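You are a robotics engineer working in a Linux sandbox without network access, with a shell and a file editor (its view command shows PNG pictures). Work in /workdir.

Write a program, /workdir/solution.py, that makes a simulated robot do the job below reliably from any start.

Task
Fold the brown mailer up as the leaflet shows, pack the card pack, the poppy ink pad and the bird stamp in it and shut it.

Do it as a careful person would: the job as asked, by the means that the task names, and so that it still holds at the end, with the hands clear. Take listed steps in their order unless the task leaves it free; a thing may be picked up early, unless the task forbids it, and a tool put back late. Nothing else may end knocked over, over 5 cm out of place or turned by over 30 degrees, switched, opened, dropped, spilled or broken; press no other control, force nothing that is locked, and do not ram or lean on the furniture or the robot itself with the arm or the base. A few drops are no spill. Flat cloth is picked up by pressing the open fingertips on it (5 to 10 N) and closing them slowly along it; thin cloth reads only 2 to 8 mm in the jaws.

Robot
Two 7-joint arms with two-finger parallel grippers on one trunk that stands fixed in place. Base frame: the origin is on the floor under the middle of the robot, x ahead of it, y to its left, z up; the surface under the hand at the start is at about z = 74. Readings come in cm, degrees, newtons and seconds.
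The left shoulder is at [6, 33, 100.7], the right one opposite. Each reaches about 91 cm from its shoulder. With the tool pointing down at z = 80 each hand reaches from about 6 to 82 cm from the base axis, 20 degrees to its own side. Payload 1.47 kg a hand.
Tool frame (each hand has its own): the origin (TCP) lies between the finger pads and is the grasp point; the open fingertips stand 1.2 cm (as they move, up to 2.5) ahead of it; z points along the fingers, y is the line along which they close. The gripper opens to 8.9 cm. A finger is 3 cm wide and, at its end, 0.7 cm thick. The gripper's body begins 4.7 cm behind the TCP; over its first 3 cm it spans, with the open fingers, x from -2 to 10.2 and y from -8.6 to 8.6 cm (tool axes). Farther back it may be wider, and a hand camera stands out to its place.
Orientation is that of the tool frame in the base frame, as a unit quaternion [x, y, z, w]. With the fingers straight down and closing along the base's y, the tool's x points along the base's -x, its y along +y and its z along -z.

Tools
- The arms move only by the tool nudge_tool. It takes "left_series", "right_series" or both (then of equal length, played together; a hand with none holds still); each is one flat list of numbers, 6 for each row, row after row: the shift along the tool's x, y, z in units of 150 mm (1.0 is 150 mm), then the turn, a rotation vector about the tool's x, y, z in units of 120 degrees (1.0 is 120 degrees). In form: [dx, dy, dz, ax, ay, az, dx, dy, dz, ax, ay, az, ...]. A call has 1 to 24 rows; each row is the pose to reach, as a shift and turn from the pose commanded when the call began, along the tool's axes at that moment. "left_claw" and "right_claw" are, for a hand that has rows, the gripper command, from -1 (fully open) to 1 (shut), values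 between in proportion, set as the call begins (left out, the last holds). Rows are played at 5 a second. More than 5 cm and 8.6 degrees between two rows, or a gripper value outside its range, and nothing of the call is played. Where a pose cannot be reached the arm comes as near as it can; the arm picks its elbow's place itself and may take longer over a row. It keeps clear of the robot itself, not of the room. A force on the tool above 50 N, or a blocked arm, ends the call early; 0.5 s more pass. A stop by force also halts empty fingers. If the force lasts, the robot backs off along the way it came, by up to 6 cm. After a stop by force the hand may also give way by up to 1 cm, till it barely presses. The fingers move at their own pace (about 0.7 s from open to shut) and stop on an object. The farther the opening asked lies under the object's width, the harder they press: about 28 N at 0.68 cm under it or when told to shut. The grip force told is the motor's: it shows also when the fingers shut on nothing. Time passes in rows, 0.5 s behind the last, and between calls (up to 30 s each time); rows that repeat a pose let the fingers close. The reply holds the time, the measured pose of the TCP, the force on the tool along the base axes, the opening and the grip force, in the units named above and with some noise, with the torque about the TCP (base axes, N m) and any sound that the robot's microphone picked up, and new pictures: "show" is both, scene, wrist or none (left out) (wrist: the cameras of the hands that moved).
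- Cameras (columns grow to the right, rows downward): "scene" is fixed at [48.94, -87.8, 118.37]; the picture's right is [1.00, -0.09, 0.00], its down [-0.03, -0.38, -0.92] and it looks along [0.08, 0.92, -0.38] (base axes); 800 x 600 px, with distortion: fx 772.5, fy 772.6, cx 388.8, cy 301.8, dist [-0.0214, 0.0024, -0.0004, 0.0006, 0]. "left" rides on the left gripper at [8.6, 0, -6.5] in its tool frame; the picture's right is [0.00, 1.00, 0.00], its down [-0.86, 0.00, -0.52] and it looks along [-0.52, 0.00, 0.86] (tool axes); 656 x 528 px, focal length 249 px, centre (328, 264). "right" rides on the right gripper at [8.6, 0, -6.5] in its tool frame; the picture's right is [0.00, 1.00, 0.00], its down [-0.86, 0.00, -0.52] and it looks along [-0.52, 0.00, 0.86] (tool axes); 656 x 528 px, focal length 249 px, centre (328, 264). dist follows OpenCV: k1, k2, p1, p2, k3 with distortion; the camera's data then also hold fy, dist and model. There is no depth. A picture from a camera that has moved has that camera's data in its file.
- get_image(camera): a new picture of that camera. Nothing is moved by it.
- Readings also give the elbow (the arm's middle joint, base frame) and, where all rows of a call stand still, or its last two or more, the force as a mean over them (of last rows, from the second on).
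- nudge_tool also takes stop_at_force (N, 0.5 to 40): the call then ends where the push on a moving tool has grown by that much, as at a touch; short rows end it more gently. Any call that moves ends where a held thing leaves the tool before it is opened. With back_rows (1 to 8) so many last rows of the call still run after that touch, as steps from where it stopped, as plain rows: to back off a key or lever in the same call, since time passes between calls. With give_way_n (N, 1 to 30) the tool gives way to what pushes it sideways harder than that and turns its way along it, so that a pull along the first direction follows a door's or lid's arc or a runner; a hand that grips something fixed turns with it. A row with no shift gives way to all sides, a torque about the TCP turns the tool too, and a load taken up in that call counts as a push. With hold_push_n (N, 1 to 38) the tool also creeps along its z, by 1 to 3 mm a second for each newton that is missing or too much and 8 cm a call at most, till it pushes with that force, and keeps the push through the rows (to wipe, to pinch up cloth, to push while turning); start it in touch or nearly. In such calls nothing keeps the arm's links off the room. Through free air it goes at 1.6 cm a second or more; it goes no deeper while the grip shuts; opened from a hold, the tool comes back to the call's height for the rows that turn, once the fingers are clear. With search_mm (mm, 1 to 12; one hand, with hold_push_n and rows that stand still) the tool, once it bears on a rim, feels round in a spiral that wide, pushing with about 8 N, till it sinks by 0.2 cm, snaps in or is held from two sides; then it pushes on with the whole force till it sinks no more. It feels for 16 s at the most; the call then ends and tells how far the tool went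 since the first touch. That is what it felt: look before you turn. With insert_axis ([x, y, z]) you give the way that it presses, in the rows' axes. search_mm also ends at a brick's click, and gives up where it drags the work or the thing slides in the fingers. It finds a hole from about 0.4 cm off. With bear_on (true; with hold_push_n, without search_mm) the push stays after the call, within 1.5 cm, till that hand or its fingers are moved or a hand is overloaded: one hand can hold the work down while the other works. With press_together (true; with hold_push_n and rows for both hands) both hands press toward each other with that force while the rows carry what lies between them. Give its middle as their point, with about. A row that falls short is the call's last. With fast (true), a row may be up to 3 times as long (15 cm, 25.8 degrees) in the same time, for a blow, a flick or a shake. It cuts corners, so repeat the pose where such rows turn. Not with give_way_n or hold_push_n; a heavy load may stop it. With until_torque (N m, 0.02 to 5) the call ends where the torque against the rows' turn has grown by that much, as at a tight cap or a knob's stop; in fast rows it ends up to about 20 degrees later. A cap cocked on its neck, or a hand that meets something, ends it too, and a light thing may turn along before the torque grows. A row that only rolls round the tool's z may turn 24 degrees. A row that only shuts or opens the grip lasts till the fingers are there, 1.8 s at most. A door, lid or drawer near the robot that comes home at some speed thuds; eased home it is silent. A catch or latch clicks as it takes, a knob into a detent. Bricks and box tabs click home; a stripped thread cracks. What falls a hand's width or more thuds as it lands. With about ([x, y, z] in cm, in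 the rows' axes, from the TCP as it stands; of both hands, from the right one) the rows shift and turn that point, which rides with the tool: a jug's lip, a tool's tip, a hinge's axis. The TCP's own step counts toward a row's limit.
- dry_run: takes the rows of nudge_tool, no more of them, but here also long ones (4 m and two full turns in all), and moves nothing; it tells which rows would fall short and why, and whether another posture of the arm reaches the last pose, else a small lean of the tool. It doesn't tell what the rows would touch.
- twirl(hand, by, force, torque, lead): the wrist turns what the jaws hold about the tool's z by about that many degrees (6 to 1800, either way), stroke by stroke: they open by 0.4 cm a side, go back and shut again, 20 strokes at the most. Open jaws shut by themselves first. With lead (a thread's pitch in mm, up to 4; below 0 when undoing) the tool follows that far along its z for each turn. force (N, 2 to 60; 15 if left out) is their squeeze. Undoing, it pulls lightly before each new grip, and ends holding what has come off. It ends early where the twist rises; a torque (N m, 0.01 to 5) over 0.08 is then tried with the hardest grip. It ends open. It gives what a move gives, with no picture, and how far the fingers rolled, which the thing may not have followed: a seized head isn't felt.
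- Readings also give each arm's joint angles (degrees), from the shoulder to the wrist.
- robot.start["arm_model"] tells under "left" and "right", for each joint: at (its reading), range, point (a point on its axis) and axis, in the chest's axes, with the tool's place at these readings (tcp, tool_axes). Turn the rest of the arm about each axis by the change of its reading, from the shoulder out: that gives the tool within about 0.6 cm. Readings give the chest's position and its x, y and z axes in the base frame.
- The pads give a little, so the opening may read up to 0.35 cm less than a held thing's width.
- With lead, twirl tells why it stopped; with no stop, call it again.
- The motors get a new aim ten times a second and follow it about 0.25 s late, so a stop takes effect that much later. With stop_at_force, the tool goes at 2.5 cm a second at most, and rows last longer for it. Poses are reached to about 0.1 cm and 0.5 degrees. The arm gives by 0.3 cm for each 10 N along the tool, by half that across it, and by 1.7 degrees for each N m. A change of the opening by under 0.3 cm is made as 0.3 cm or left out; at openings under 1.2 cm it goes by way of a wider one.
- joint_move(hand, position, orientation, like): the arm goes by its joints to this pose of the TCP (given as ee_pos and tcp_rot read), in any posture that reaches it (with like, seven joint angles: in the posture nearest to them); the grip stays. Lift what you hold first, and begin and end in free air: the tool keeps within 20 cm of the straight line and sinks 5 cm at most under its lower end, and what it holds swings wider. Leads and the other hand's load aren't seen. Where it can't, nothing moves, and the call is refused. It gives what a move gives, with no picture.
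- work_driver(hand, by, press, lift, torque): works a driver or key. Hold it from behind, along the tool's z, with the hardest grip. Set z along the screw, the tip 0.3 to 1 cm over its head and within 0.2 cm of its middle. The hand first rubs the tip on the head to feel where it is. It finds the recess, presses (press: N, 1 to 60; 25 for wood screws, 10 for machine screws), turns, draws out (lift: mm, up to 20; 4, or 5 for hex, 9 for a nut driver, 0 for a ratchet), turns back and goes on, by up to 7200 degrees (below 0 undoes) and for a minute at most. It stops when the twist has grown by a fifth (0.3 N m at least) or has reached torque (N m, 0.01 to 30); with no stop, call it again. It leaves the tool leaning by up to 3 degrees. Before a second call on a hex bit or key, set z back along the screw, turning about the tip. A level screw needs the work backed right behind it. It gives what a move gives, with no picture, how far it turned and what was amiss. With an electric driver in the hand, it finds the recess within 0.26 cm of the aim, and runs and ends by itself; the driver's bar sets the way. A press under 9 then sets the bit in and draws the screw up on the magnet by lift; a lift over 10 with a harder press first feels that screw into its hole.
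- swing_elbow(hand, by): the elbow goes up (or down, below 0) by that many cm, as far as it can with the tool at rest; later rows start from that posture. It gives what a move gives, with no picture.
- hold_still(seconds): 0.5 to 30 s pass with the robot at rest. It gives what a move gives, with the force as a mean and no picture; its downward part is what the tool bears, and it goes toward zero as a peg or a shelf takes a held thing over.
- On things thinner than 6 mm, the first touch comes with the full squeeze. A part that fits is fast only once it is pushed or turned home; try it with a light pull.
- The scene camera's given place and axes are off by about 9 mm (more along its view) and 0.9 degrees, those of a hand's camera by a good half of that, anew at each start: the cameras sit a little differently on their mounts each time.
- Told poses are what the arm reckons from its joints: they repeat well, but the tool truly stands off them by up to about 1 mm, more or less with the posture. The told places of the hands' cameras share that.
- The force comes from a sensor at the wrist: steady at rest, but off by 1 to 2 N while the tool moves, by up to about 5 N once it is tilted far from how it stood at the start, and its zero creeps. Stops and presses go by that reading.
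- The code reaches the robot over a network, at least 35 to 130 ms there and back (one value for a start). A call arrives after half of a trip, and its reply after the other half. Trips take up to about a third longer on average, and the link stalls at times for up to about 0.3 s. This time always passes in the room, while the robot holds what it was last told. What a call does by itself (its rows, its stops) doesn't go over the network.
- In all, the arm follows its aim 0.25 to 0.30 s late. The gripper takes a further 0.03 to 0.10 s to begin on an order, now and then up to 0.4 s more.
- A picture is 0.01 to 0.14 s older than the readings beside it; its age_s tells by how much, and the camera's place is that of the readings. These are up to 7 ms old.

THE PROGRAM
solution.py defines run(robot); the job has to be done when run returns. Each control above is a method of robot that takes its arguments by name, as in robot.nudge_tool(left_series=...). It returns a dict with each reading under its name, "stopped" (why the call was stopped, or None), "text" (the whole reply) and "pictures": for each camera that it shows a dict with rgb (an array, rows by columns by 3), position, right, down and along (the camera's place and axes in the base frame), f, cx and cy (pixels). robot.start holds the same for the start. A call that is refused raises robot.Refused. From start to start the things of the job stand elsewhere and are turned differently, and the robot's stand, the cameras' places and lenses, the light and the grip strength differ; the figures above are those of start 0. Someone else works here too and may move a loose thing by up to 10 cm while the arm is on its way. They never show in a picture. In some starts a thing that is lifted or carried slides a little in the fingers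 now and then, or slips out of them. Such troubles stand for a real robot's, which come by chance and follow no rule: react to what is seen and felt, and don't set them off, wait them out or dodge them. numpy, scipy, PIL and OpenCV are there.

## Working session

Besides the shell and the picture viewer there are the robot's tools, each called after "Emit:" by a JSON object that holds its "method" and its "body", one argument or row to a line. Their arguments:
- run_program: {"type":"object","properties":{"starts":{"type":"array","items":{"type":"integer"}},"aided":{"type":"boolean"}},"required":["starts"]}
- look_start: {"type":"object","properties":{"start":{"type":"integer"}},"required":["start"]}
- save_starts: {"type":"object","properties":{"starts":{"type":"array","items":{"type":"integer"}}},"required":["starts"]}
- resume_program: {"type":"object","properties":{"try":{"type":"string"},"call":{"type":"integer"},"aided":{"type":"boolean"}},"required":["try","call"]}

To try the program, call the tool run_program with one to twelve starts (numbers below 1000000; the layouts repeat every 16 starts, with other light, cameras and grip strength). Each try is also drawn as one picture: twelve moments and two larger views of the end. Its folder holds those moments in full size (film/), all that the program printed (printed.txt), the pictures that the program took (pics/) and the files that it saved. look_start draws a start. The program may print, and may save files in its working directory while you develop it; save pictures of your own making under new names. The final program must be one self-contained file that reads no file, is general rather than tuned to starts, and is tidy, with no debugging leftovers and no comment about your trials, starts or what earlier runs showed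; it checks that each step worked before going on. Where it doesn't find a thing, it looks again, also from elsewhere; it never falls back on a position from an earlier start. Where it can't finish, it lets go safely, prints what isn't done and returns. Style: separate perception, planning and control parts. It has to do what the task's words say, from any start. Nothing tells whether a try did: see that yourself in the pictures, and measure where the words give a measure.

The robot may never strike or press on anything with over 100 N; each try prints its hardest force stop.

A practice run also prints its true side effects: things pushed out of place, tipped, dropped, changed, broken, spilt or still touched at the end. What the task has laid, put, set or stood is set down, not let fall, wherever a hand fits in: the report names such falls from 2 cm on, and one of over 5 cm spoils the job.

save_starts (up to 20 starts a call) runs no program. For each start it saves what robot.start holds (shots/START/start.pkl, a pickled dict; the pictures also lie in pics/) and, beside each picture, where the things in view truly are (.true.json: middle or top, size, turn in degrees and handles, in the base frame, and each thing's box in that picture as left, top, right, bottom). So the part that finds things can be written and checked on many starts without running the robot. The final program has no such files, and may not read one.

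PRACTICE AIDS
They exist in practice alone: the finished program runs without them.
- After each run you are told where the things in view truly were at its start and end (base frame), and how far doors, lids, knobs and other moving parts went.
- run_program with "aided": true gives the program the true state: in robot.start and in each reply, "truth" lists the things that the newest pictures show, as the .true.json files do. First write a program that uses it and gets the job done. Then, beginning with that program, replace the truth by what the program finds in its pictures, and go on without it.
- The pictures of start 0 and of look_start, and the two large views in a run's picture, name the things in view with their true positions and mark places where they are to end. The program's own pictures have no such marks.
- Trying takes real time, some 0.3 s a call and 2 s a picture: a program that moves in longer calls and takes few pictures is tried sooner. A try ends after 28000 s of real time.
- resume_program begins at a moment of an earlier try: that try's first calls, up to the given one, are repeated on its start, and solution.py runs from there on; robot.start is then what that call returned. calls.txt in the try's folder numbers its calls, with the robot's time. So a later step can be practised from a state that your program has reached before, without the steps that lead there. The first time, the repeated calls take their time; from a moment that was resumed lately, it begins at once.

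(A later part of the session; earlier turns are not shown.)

View /workdir/v/m.png

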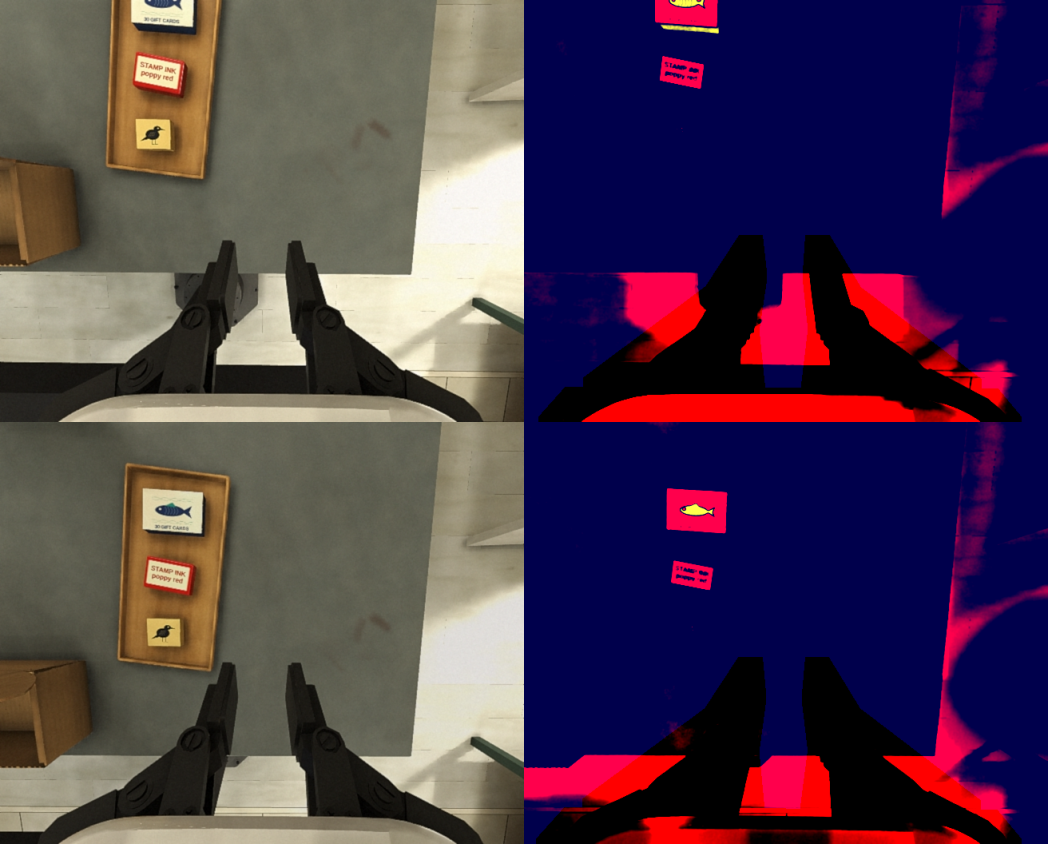

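```bash
cd /workdir && wc -l src/*.py && cat src/a_geo.py && cat src/d_plan.py
```

```text
  201 src/a_geo.py
  138 src/b_ctl.py
  382 src/c_see.py
  341 src/d_plan.py
  547 src/e_job.py
 1609 total
from contextlib import suppress
from functools import partial
from itertools import product

import cv2
import numpy as np
from scipy.ndimage import median_filter
from scipy.spatial.transform import Rotation


# ======================================================================
# Geometry
# ======================================================================

HANDS = ("left", "right")
SIDE = {"left": -1, "right": 1}
OTHER = {"left": "right", "right": "left"}
TABLE = 74.0
UP = np.array([0.0, 0.0, 1.0])
TOOL_DOWN = np.diag([-1.0, 1.0, -1.0])


def sin(degrees):
    return np.sin(np.radians(degrees))


def cos(degrees):
    return np.cos(np.radians(degrees))


def unit(vector):
    vector = np.asarray(vector, float)
    return vector / np.linalg.norm(vector)


def turn_about(axis, degrees):
    return Rotation.from_rotvec(unit(axis) * np.radians(degrees)).as_matrix()


def angle_between(first, second):
    return np.degrees(Rotation.from_matrix(first.T @ second).magnitude())


def tip_ahead(opening):
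    """How far the fingertips stand ahead of the TCP at this opening."""
    return 5.5 * np.sqrt(1 - ((opening / 2 - 0.9) / 5.5) ** 2) - 2.99


class Pose:
    """Place and axes of a tool in the base frame."""

    def __init__(self, place, axes):
        self.place = np.asarray(place, float)
        self.axes = axes

    def shifted(self, shift):
        return Pose(self.place + np.asarray(shift, float), self.axes)

    def raised(self, height):
        return self.shifted(UP * height)

    def backed(self, distance):
        return self.shifted(-distance * self.axes[:, 2])

    def turned(self, pivot, axis, degrees):
        turn = turn_about(axis, degrees)
        return Pose(pivot + turn @ (self.place - pivot), turn @ self.axes)

    def pushing(self, force):
        """The aim that makes the yielding arm push with this force from here."""
        force = np.asarray(force, float)
        along = (force @ self.axes[:, 2]) * self.axes[:, 2]
        return self.shifted(0.045 * along + 0.09 * (force - along))

    def tip(self, opening=0.0):
        return self.place + tip_ahead(opening) * self.axes[:, 2]


class Frame:
    """Axes on the table top. For the mailer: origin under the middle of its
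    floor, X to the right, Y toward the lid."""

    def __init__(self, x, y, yaw, z=TABLE):
        self.origin = np.array([x, y, z], float)
        self.yaw = yaw
        self.axes = turn_about(UP, yaw)

    def point(self, *local):
        return self.origin + self.vector(*local)

    def vector(self, *local):
        return self.axes @ np.array(local, float)

    def local(self, point):
        return (np.asarray(point) - self.origin) @ self.axes

    def hand(self, hand, tip, lean=(0, 0), spin=0, opening=0.0):
        """The pose that puts the middle of the fingertips at a local point.

        lean: degrees by which the wrist leans toward local X and Y.
        spin: 0 has the hand's camera toward -Y, 90 toward the other arm.
        """
        tilt = Rotation.from_rotvec(np.radians([-lean[1], lean[0], 0])).as_matrix()
        axes = self.axes @ tilt @ turn_about(UP, 90 - SIDE[hand] * spin) @ TOOL_DOWN
        return Pose(self.point(*tip) - tip_ahead(opening) * axes[:, 2], axes)

    def touch(self, hand, spot, lean=(0, 0), spin=0, opening=0.0):
        """Like hand, but the height is that of the fingers' lowest corner."""
        pose = self.hand(hand, spot, lean, spin, opening)
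        return pose.raised(1.5 * abs(pose.axes[2, 0]) + (opening / 2 + 0.7) * abs(pose.axes[2, 1]))


# ======================================================================
# The mailer
# ======================================================================

CARD = 0.3
HALF_LENGTH = 9.83
HALF_DEPTH = 6.15
EAR_HINGE = 9.49
WING_HINGE = 8.62
WALL = 7.25
LID_HINGE = 13.48
TUCK_HINGE = 25.38
TRAY_FLOOR = 0.4
GOODS = {"card pack": (8.5, 5.5, 1.6), "poppy ink pad": (7.0, 4.6, 1.6), "bird stamp": (5.0, 4.2, 1.8)}


def mirrored(half):
    return half + [(-x, y) for x, y in reversed(half)]


def tab(y):
    return [(24.83, y - 1.1), (25.05, y - 0.95), (25.05, y + 0.95), (24.83, y + 1.1)]


def panel_table():
    """name: (parent, point on the hinge, hinge axis, outline in the flat blank)."""
    panels = {
        "floor": (None, None, None, mirrored([(HALF_LENGTH, -HALF_DEPTH), (HALF_LENGTH, HALF_DEPTH)])),
        "front wall": ("floor", (0, -HALF_DEPTH), (-1, 0), mirrored(
            [(0.4, -12.35), (0.85, -12.7), (1.05, -13.35), (EAR_HINGE, -13.35), (EAR_HINGE, -HALF_DEPTH)])),
        "back wall": ("floor", (0, HALF_DEPTH), (1, 0), mirrored([(EAR_HINGE, HALF_DEPTH), (EAR_HINGE, LID_HINGE)])),
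        "lid": ("back wall", (0, LID_HINGE), (1, 0), mirrored([(WING_HINGE, LID_HINGE), (WING_HINGE, TUCK_HINGE)])),
        "tuck flap": ("lid", (0, TUCK_HINGE), (1, 0), mirrored(
            [(8.26, TUCK_HINGE), (8.26, 30.2), (7.95, 31.15), (7.25, 31.85), (6.3, 32.14)])),
    }
    ear = [(EAR_HINGE, 6.45), (14.8, 6.45), (15.18, 6.9), (15.18, 11.65), (12.7, 13.0), (EAR_HINGE, 13.22)]
    right = {
        "front ear": ("front wall", EAR_HINGE, [(x, -y) for x, y in reversed(ear)]),
        "back ear": ("back wall", EAR_HINGE, ear),
        "lid wing": ("lid", WING_HINGE, [(WING_HINGE, 13.7), (9.6, 13.8), (10.8, 14.2), (12, 15), (13.3, 16.3),
                                         (14.4, 17.8), (15.1, 19), (15.1, 22.5), (WING_HINGE, 24.85)]),
        "outer wall": ("floor", HALF_LENGTH, [(HALF_LENGTH, -6.25), (17.14, -6.25), (17.14, 6.25), (HALF_LENGTH, 6.25)]),
        "wall top": ("outer wall", 17.14, [(17.14, -5.9), (17.82, -5.9), (17.82, 5.9), (17.14, 5.9)]),
        "inner wall": ("wall top", 17.82, [(17.82, -5.9), (24.83, -5.5), *tab(-3.15), *tab(3.15), (24.83, 5.5),
                                           (17.82, 5.9)]),
    }
    for hand, side in SIDE.items():
        for name, (parent, hinge, outline) in right.items():
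            parent = f"{hand} {parent}" if parent in right else parent
            panels[f"{hand} {name}"] = (parent, (side * hinge, 0), (0, -side),
                                        [(side * x, y) for x, y in outline[::side]])
    return panels


PANELS = panel_table()


def fold(angles):
    """name: (turn, shift) that takes a point of the flat blank to its folded place."""
    placed = {}
    for name, (parent, hinge, axis, _) in PANELS.items():
        if parent is None:
            placed[name] = (np.eye(3), np.zeros(3))
            continue
        turn = turn_about((*axis, 0), angles.get(name, 0.0))
        pivot = np.array([*hinge, CARD / 2])
        outer, shift = placed[parent]
        placed[name] = (outer @ turn, outer @ (pivot - turn @ pivot) + shift)
    return placed


class Mailer:
    """Where the mailer stands and how far each of its creases is folded."""

    def __init__(self, frame, angles=None):
        self.frame = frame
        self.angles = dict.fromkeys(PANELS, 0.0) | (angles or {})

    def moved(self, x=0.0, y=0.0, yaw=0.0):
        old = self.frame
        return Mailer(Frame(old.origin[0] + x, old.origin[1] + y, old.yaw + yaw), self.angles)

    def folded(self, angles):
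        return Mailer(self.frame, self.angles | angles)

    def placed(self):
        """Turns and shifts that take each panel of the flat blank into the base frame."""
        turns, shifts = zip(*fold(self.angles).values())
        return self.frame.axes @ np.array(turns), np.array(shifts) @ self.frame.axes.T + self.frame.origin


# ======================================================================
# Planning: poses of the hands, mostly in the axes of the mailer (box)
# ======================================================================

POSTURES = {"left": (76, -54, -86, 110, -29, 75, -90), "right": (0, 20, 20, 115, 15, 52, -80)}
GOODS_POSTURE = (8, 0, 0, 125, 0, 30, 5)
TUCK_POSTURE = (18, 25, 6, 101, 77, 58, 67)
SEARCH_SPOTS = ((54, 15), (54, 15), (58, 28), (52, 4))
WRIST_LENGTH = 24.7
WRIST_REACH = 71.3


def blend(value, knots, table):
    return np.array([np.interp(value, knots, column) for column in np.transpose(table)])


def pressing(pose, newtons):
    return pose.pushing(-UP * newtons)


def survey_poses(x, y):
    """Pairs of poses that show the table round this spot from four sides and heights."""
    spot = Frame(x, y, -90)
    looks = (((15, 0, 22), (30, 0), 90), ((15, -2, 18), (25, -15), 175), ((13, -5, 20), (14, 0), 10),
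             ((16, 3, 7), (40, 0), 90))
    return [{hand: spot.hand(hand, (side * tip[0], *tip[1:]), (side * lean[0], lean[1]), spin)
             for hand, side in SIDE.items()} for tip, lean, spin in looks]


def watch_pose(box, hand, along=-1):
    """Beside the mailer and clear of it, with the camera toward it."""
    return box.hand(hand, (SIDE[hand] * 23, along, 14), (SIDE[hand] * 45, 0), 90)


def wide_watch_poses(box):
    """Pairs of poses high beside the mailer, however it is turned and folded."""
    spot = Frame(*np.clip(box.origin[:2], (44, 8), (57, 28)), -90)
    return [{hand: spot.hand(hand, (side * across, along, height), (side * lean, 0), spin) for hand, side in SIDE.items()}
            for across, along, height, lean, spin in ((22, -2, 25, 35, 90), (21, -6, 23, 30, 130), (24, -1, 19, 42, 90))]


def folding_place(bench):
    """Square to the table's edge, with the front wall standing out over it."""
    return Frame(*bench.point(bench.local((bench.origin[0], 25.5, TABLE))[0], 7.6, 0)[:2], bench.yaw)


def packing_place(bench):
    return Frame(*bench.point(bench.local((bench.origin[0], 15, TABLE))[0], 10.5, 0)[:2], bench.yaw)


def drag_pose(bench, box, hand, height):
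    """A fingertip on or over one of the flat outer walls."""
    side = SIDE[hand]
    return bench.touch(hand, bench.local(box.point(side * 13.5, 0, height)) - (side * 1.4, 0, 0), (side * 25, 0), 90)


def way_between(start, goal):
    """The shift from one frame to the other, and the turn as the way of a flat outer wall."""
    return np.append((goal.origin - start.origin)[:2], np.radians(13.5 * ((goal.yaw - start.yaw + 180) % 360 - 180)))


def drag_frames(box, goal, gain):
    """Where the fingers go to take the blank to the goal; they slip, so they go farther by the gain."""
    way = way_between(box, goal)
    way *= min(gain, 1.2 + 3.5 / np.linalg.norm(way))
    shift, turn = np.append(way[:2], 0), np.clip(1.15 * np.degrees(way[2] / 13.5), -50, 50)
    count = int(max(1.3 * np.linalg.norm(shift) + 0.24 * abs(turn), 3) / 1.5) + 1
    return [Frame(*(box.origin + shift * min(1, 1.3 * share))[:2], box.yaw + turn * share)
            for share in np.linspace(0, 1, count + 1)[1:]]


def overhang_pose(box, height):
    return box.touch("left", (0, -12.3, height), opening=8.9)


def see_saw_depth(box, bench):
    """The height to which the overhang is pressed so that the lid rises."""
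    lever = 10.8 - bench.local(box.origin)[1]
    return 0.15 - 0.45 * lever


def under_lid_pose(box, across, height=4.2):
    return box.hand("right", (across, 19.5, height), (70, -3), 90)


def beside_lid_path(box, angle):
    """Takes the right fingers round the wing and in behind a lid that stands at over this angle."""
    return [box.hand("right", (26, 12, 16), (55, 5), 90), behind_lid_pose(box, angle, 22), behind_lid_pose(box, angle)]


def floor_hold_pose(box, height):
    return box.touch("left", (-1, -1.3, height), opening=8.9)


def wall_hold_pose(box, height, along):
    """The left fingers on or over the flat left outer wall."""
    return box.touch("left", (-15.9, along, height), (-52, 0), 90, 6)


def behind_lid_pose(box, angle, across=9.5):
    """The right fingers behind the lid, with the back wall at this angle."""
    radius, gap = 14.5, 1.5 * abs(cos(angle)) + 0.7 * sin(angle) + CARD / 2
    lean = blend(angle, (24, 60, 90, 140), ((71, -3), (74, 12), (66, 20), (52, 12)))
    return box.hand("right", (across, HALF_DEPTH + radius * cos(angle) + gap * sin(angle),
                              CARD / 2 + radius * sin(angle) - gap * cos(angle)), lean, 90)


def front_wall_pose(box, angle, gap=0.0):
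    """The right fingers against the outside of the front wall at this angle."""
    lean, spin = (25, -38), 180
    broad, _, fingers = box.hand("right", (0, 0, 0), lean, spin).axes.T @ box.axes
    radial, outside = np.array([0, -cos(angle), sin(angle)]), np.array([0, -sin(angle), -cos(angle)])
    spot = (0, -HALF_DEPTH - gap, CARD / 2) + (WALL * radial + 1.8 * fingers if angle < 50 else 5.5 * radial)
    spot[0] = -4.5
    pose = box.hand("right", spot + CARD / 2 * outside - 1.5 * broad, lean, spin)
    return pose.pushing(-box.vector(*outside) * 3.5 * min(1, angle / 15))


def front_wall_approach(box):
    return [box.hand("right", (28, -2, 20), (20, 0), 130), box.hand("right", (16, -15, 14), (5, -25), 180)]


def pinch_pose(box, hand, across=4.5, height=3.8, along=-HALF_DEPTH):
    return box.hand(hand, (SIDE[hand] * across, along, height), (SIDE[hand] * 35, 0), 90)


def pinch_approach(box, hand):
    return [pinch_pose(box, hand, 14, 16, -7), pinch_pose(box, hand, 8.5, 9.5, -6.7)]


def ear_paths(box, hand, end):
    """Poses that reach, fold and leave an ear at the back (end 1) or the front (end -1)."""
    def pose(across, along):
        return box.hand(hand, (SIDE[hand] * across, end * along, 2.8), (SIDE[hand] * 60, 0), 90 - 10 * end)

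    arc = [pose(EAR_HINGE + 0.4 + 4 * cos(angle) + CARD / 2 * sin(angle),
                HALF_DEPTH + 1.5 - 4 * sin(angle) + CARD / 2 * cos(angle)) for angle in range(0, 76, 15)]
    return ([pose(18, 9.8), pose(13.6, 9.6)], arc + [pose(10, 3), pose(8.7, 2.6), pose(7.3, 2.6), pose(6, 2.9)],
            [pose(12, 2.4), pose(18, 2.4)])


def ear_approach(box, hand):
    return box.hand(hand, (SIDE[hand] * 22, 8, 9), (SIDE[hand] * 55, 0), 80)


def ear_hold_pose(box, height, across=-EAR_HINGE):
    """The left fingers astride both left ears."""
    return box.hand("left", (across, -0.1, height))


class SideWall:
    """Poses for raising a side wall and rolling it over the ears."""

    def __init__(self, box, hand):
        self.box, self.hand, self.side = box, hand, SIDE[hand]

    def pose(self, across, height, lean, spin=0, opening=0.0):
        return self.box.hand(self.hand, (self.side * across, -0.5, height), (self.side * lean, -3), spin, opening)

    def finger(self, which, across, height, lean, opening, spin=0):
        """Puts the inner (-1) or the outer (1) of the open fingers at this place."""
        half = which * opening / 2
        return self.pose(across - half * cos(lean), height + half * sin(lean), lean, spin, opening)

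    def behind(self, angle, radius, gap, lean, spin):
        return self.pose(HALF_LENGTH + radius * cos(angle) + gap * sin(angle),
                         CARD / 2 + radius * sin(angle) - gap * cos(angle), lean, spin)

    def over(self, angle, radius, lean, spin=0, force=5):
        """Shut fingers against the wall's upper part, folded over by this angle."""
        gap = CARD / 2 + 0.7 * abs(sin(90 - angle - lean))
        pose = self.pose(HALF_LENGTH - radius * sin(angle) + gap * cos(angle),
                         7.46 + radius * cos(angle) + gap * sin(angle), lean, spin)
        return pose.pushing(self.box.vector(-self.side * cos(angle), 0, -sin(angle)) * force)

    def tipping(self, holder, pivot, degrees):
        """The other hand's pose that lifts this side of the mailer off the table."""
        return holder.turned(self.box.point(-self.side * pivot, 0, 0), self.box.vector(0, -self.side, 0), degrees)

    def beside_path(self):
        return [self.pose(24, 11, 58, 90), self.pose(28.5, 8, 58, 90), self.pose(28, 3, 58, 90)]

    def raising_path(self):
        return [self.behind(25, 12.5, 1.5, 58, 90), self.behind(40, 12.3, 1.5, 54, 80), self.behind(55, 11.5, 1.4, 46, 60),
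                self.behind(70, 10.3, 1.2, 36, 35), self.over(0, 2.1, 30, 15, force=0)]

    def creasing_path(self):
        return [self.over(20, 2.1, 29, 10), self.over(45, 2.1, 26, 5), self.over(70, 2.3, 16), self.over(90, 2.6, 5),
                self.over(108, 2.8, 0)]

    def leaving_path(self):
        return [self.over(60, 3, 10, force=0), self.pose(11, 12, 20, 10), self.pose(17, 12, 25, 15)]

    def gathering_path(self):
        start = self.finger(-1, 15.5, 12, 26, 6, 15)
        return [start, start, self.finger(-1, 11, 11, 26, 6, 10), self.finger(-1, 7, 9.8, 24, 6)]

    def rolling_path(self):
        return [self.finger(1, 10.6, 6.2, 18, 6), self.finger(1, 10.3, 5.5, 15, 6), self.finger(1, 10.2, 3, 15, 6)]

    def closing_moves(self):
        """(opening, poses) that bring the inner wall home between the fingers."""
        return [(4.4, [self.finger(1, 10.2, 2.4, 4, 4.4)]), (3.3, [self.finger(1, 10.5, 1.9, -8, 3.3)]),
                (0, [self.pose(across, 1.6, -8, 0, opening) for across, opening in ((9.3, 2), (9.6, 1.5), (9.7, 1.5))]),
                (0, [self.astride(1.6)] * 3)]

    def astride(self, height):
        """The fingers on both sides of the rolled wall; at a height of 0.6 the palm lies on its top."""
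        return self.pose(9.5, height, 0)

    def parting_path(self):
        return [self.astride(10), self.box.hand(self.hand, (self.side * 16, -2, 16), (self.side * 15, 0), 30)]


def goods_search_poses():
    return [Frame(x, y, -90).hand("right", (0, 0, 20), (0, -25), 180) for x, y in ((49, -25), (60, -24), (42, -16), (46, -42))]


class Grasp:
    """A way for the right hand to hold one of the goods by two opposite sides. The
    wrist leans toward the camera's side and slants toward one finger."""

    def __init__(self, thing, width, spin, lean, slant):
        self.thing, self.width, self.spin, self.lean, self.slant = thing, width, spin, lean, slant

    def taking(self, height):
        frame = Frame(*self.thing.origin[:2], -90 - self.spin, self.thing.origin[2])
        return frame.touch("right", (0, -0.8 * sin(self.lean), height), (self.slant, -self.lean), 0, self.width)

    def carrying(self, box, spot):
        """Holds the thing level with its foot at this spot, the camera toward the box's front."""
        lean = max(self.lean, 0)
        return box.touch("right", np.add(spot, (0, -0.8 * sin(lean), 0.3)), (0, -lean), 0, self.width)


def plan_grasp(thing, size, shoulder, box):
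    """The most upright grasp that the right arm reaches with its camera clear of the box, or None."""
    ahead, aside, _ = thing.origin - shoulder
    least_spin = 18 - np.degrees(np.arctan2(aside, ahead))
    choices = []
    for width, yaw, extra in ((size[1], thing.yaw, 0), (size[0], thing.yaw + 90, 12)):
        first = (-yaw - least_spin) % 180 + least_spin
        for spin, lean, slant in product((first, first + 180), range(-10, 26, 5), range(-9, 10, 3)):
            grasp = Grasp(thing, width, spin, lean, slant)
            pose = grasp.taking(0.3)
            spare = WRIST_REACH - np.linalg.norm(pose.place - WRIST_LENGTH * pose.axes[:, 2] - shoulder)
            across, along, _ = box.local(pose.place + pose.axes @ (10, 0, -8))
            crowding = max(0, min(20 - across, 13 - abs(along - 1)))
            if spare > 0 and width < 7.5 and -45 < spin < 300:
                cost = (extra + max(lean, -2 * lean) + 2 * abs(slant) + spin / 30 + 10 * max(0, 1.5 - spare)
                        + 20 * crowding)
                choices.append((cost, grasp))
    return min(choices, key=lambda choice: choice[0])[1] if choices else None


def lies_within(box, thing):
    across, along, _ = np.abs(box.local(thing.origin))
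    return across < HALF_LENGTH - 2 and along < HALF_DEPTH - 1.5


def carrying_path(box, grasp):
    """Low over the table and wide of the lid's wing to the box, then over its wall to above its middle."""
    lifted = grasp.taking(4.5)
    wide = lifted.shifted(box.vector(max(0, 31 - box.local(lifted.place)[0]), 0, 0))
    spots = ((28, -2, 5), (17, -2, 5), (16, -2, 10.5), (10, -2, 10.5), (0, 0.3, 10.5))
    return [lifted, wide, *[grasp.carrying(box, spot) for spot in spots]]


def leaving_box_path(box):
    return [box.hand("right", spot) for spot in ((10, -2, 11.5), (20, -2, 16))]


def tuck_pose(box, angle, back_wall):
    """The right fingers pinching the tuck flap from the side, with the flap at this angle."""
    hinge, axis = WALL + TUCK_HINGE - LID_HINGE + 0.23, box.vector(1, 0, 0)
    pose = box.hand("right", (6, HALF_DEPTH, hinge + 4), (65, 0), 270)
    return (pose.turned(box.point(0, HALF_DEPTH, hinge), axis, angle)
            .turned(box.point(0, HALF_DEPTH, CARD / 2), axis, back_wall - 90))


def tuck_approach(box):
    return [box.hand("right", (22, -2, 24), (30, 0), 130), box.hand("right", (22, 4, 30), (60, 0), 250)]


def wing_pose(box, hand, angle, gap=0.0, force=3):
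    """Shut fingers against the back of a lid wing at this angle."""
    side = SIDE[hand]
    radial, back = np.array([side * cos(angle), -sin(angle), 0]), np.array([side * sin(angle), cos(angle), 0])
    lean_out, lean_back, spin = blend(angle, (0, 60, 110, 160), ((66, 12, 80), (68, 5, 86), (68, -8, 96), (62, -28, 112)))
    lean = (side * lean_out, lean_back)
    broad, thick, _ = np.abs(box.vector(*back) @ box.hand(hand, (0, 0, 0), lean, spin).axes)
    spot = (side * WING_HINGE, 7.0, 12.9) + 4.8 * radial + (CARD / 2 + gap + 1.5 * broad + 0.7 * thick) * back
    return box.hand(hand, spot, lean, spin).pushing(-box.vector(*back) * force)


def top_hold_pose(box, height):
    """The right fingers on the outer half of the right wall's top."""
    return box.hand("right", (10.05, -2, 7.63 + height), (32, 0), 180)


class Lid:
    """Poses of the left hand astride the ridge between lid and tuck flap.
    Spots are (Y, Z) in the mailer's axes."""

    HINGE = np.array([6.2, 7.48])
    OPENING = 7.0

    def __init__(self, box):
        self.box = box

    def on_lid(self, angle, radius, gap=CARD / 2):
        return self.HINGE + radius * np.array([-sin(angle), cos(angle)]) + gap * np.array([cos(angle), sin(angle)])

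    def on_flap(self, angle, flap, radius):
        return self.on_lid(angle, TUCK_HINGE - LID_HINGE, 0) + self.on_lid(angle + flap, radius) - self.HINGE

    def by_rear_finger(self, spot, lean, opening):
        return self.box.hand("left", (0, *(spot - opening / 2 * np.array([cos(lean), -sin(lean)]))), (0, lean), 270, opening)

    def by_front_finger(self, spot, angle):
        """The front finger at the spot and the rear one on the lid at this angle."""
        start, radial = self.on_lid(angle, 0), np.array([-sin(angle), cos(angle)])
        offset = np.array(spot) - start
        rear = start + radial * (offset @ radial - np.sqrt(self.OPENING ** 2 - offset @ offset + (offset @ radial) ** 2))
        return self.by_rear_finger(rear, -np.degrees(np.arctan2(rear[1] - spot[1], rear[0] - spot[0])), self.OPENING)

    def astride(self, angle, gap=CARD / 2, opening=8.9):
        """The rear finger behind the lid at this angle and the front one beyond and above the flap."""
        return self.by_rear_finger(self.on_lid(angle, 9.4, gap), 15 + angle / 3, opening)

    def steering_path(self):
        """Brings the flap's edge in behind the front wall as the lid comes down."""
        spots = ((self.on_flap(40, 72, 4.4), 40), (self.on_flap(45, 92, 5), 45), (self.on_flap(50, 105, 5.75), 50),
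                 ((-5.05, 8.7), 53), ((-4.95, 8.5), 56), ((-4.95, 8.4), 60), ((-5.5, 8.4), 66), ((-5.9, 8.45), 71),
                 ((-6.2, 8.5), 76), ((-6.35, 8.55), 81), ((-6.5, 8.6), 86))
        return [self.by_front_finger(spot, angle) for spot, angle in spots]

    def shut(self):
        return self.by_front_finger((-6.5, 8.6), 90)
```

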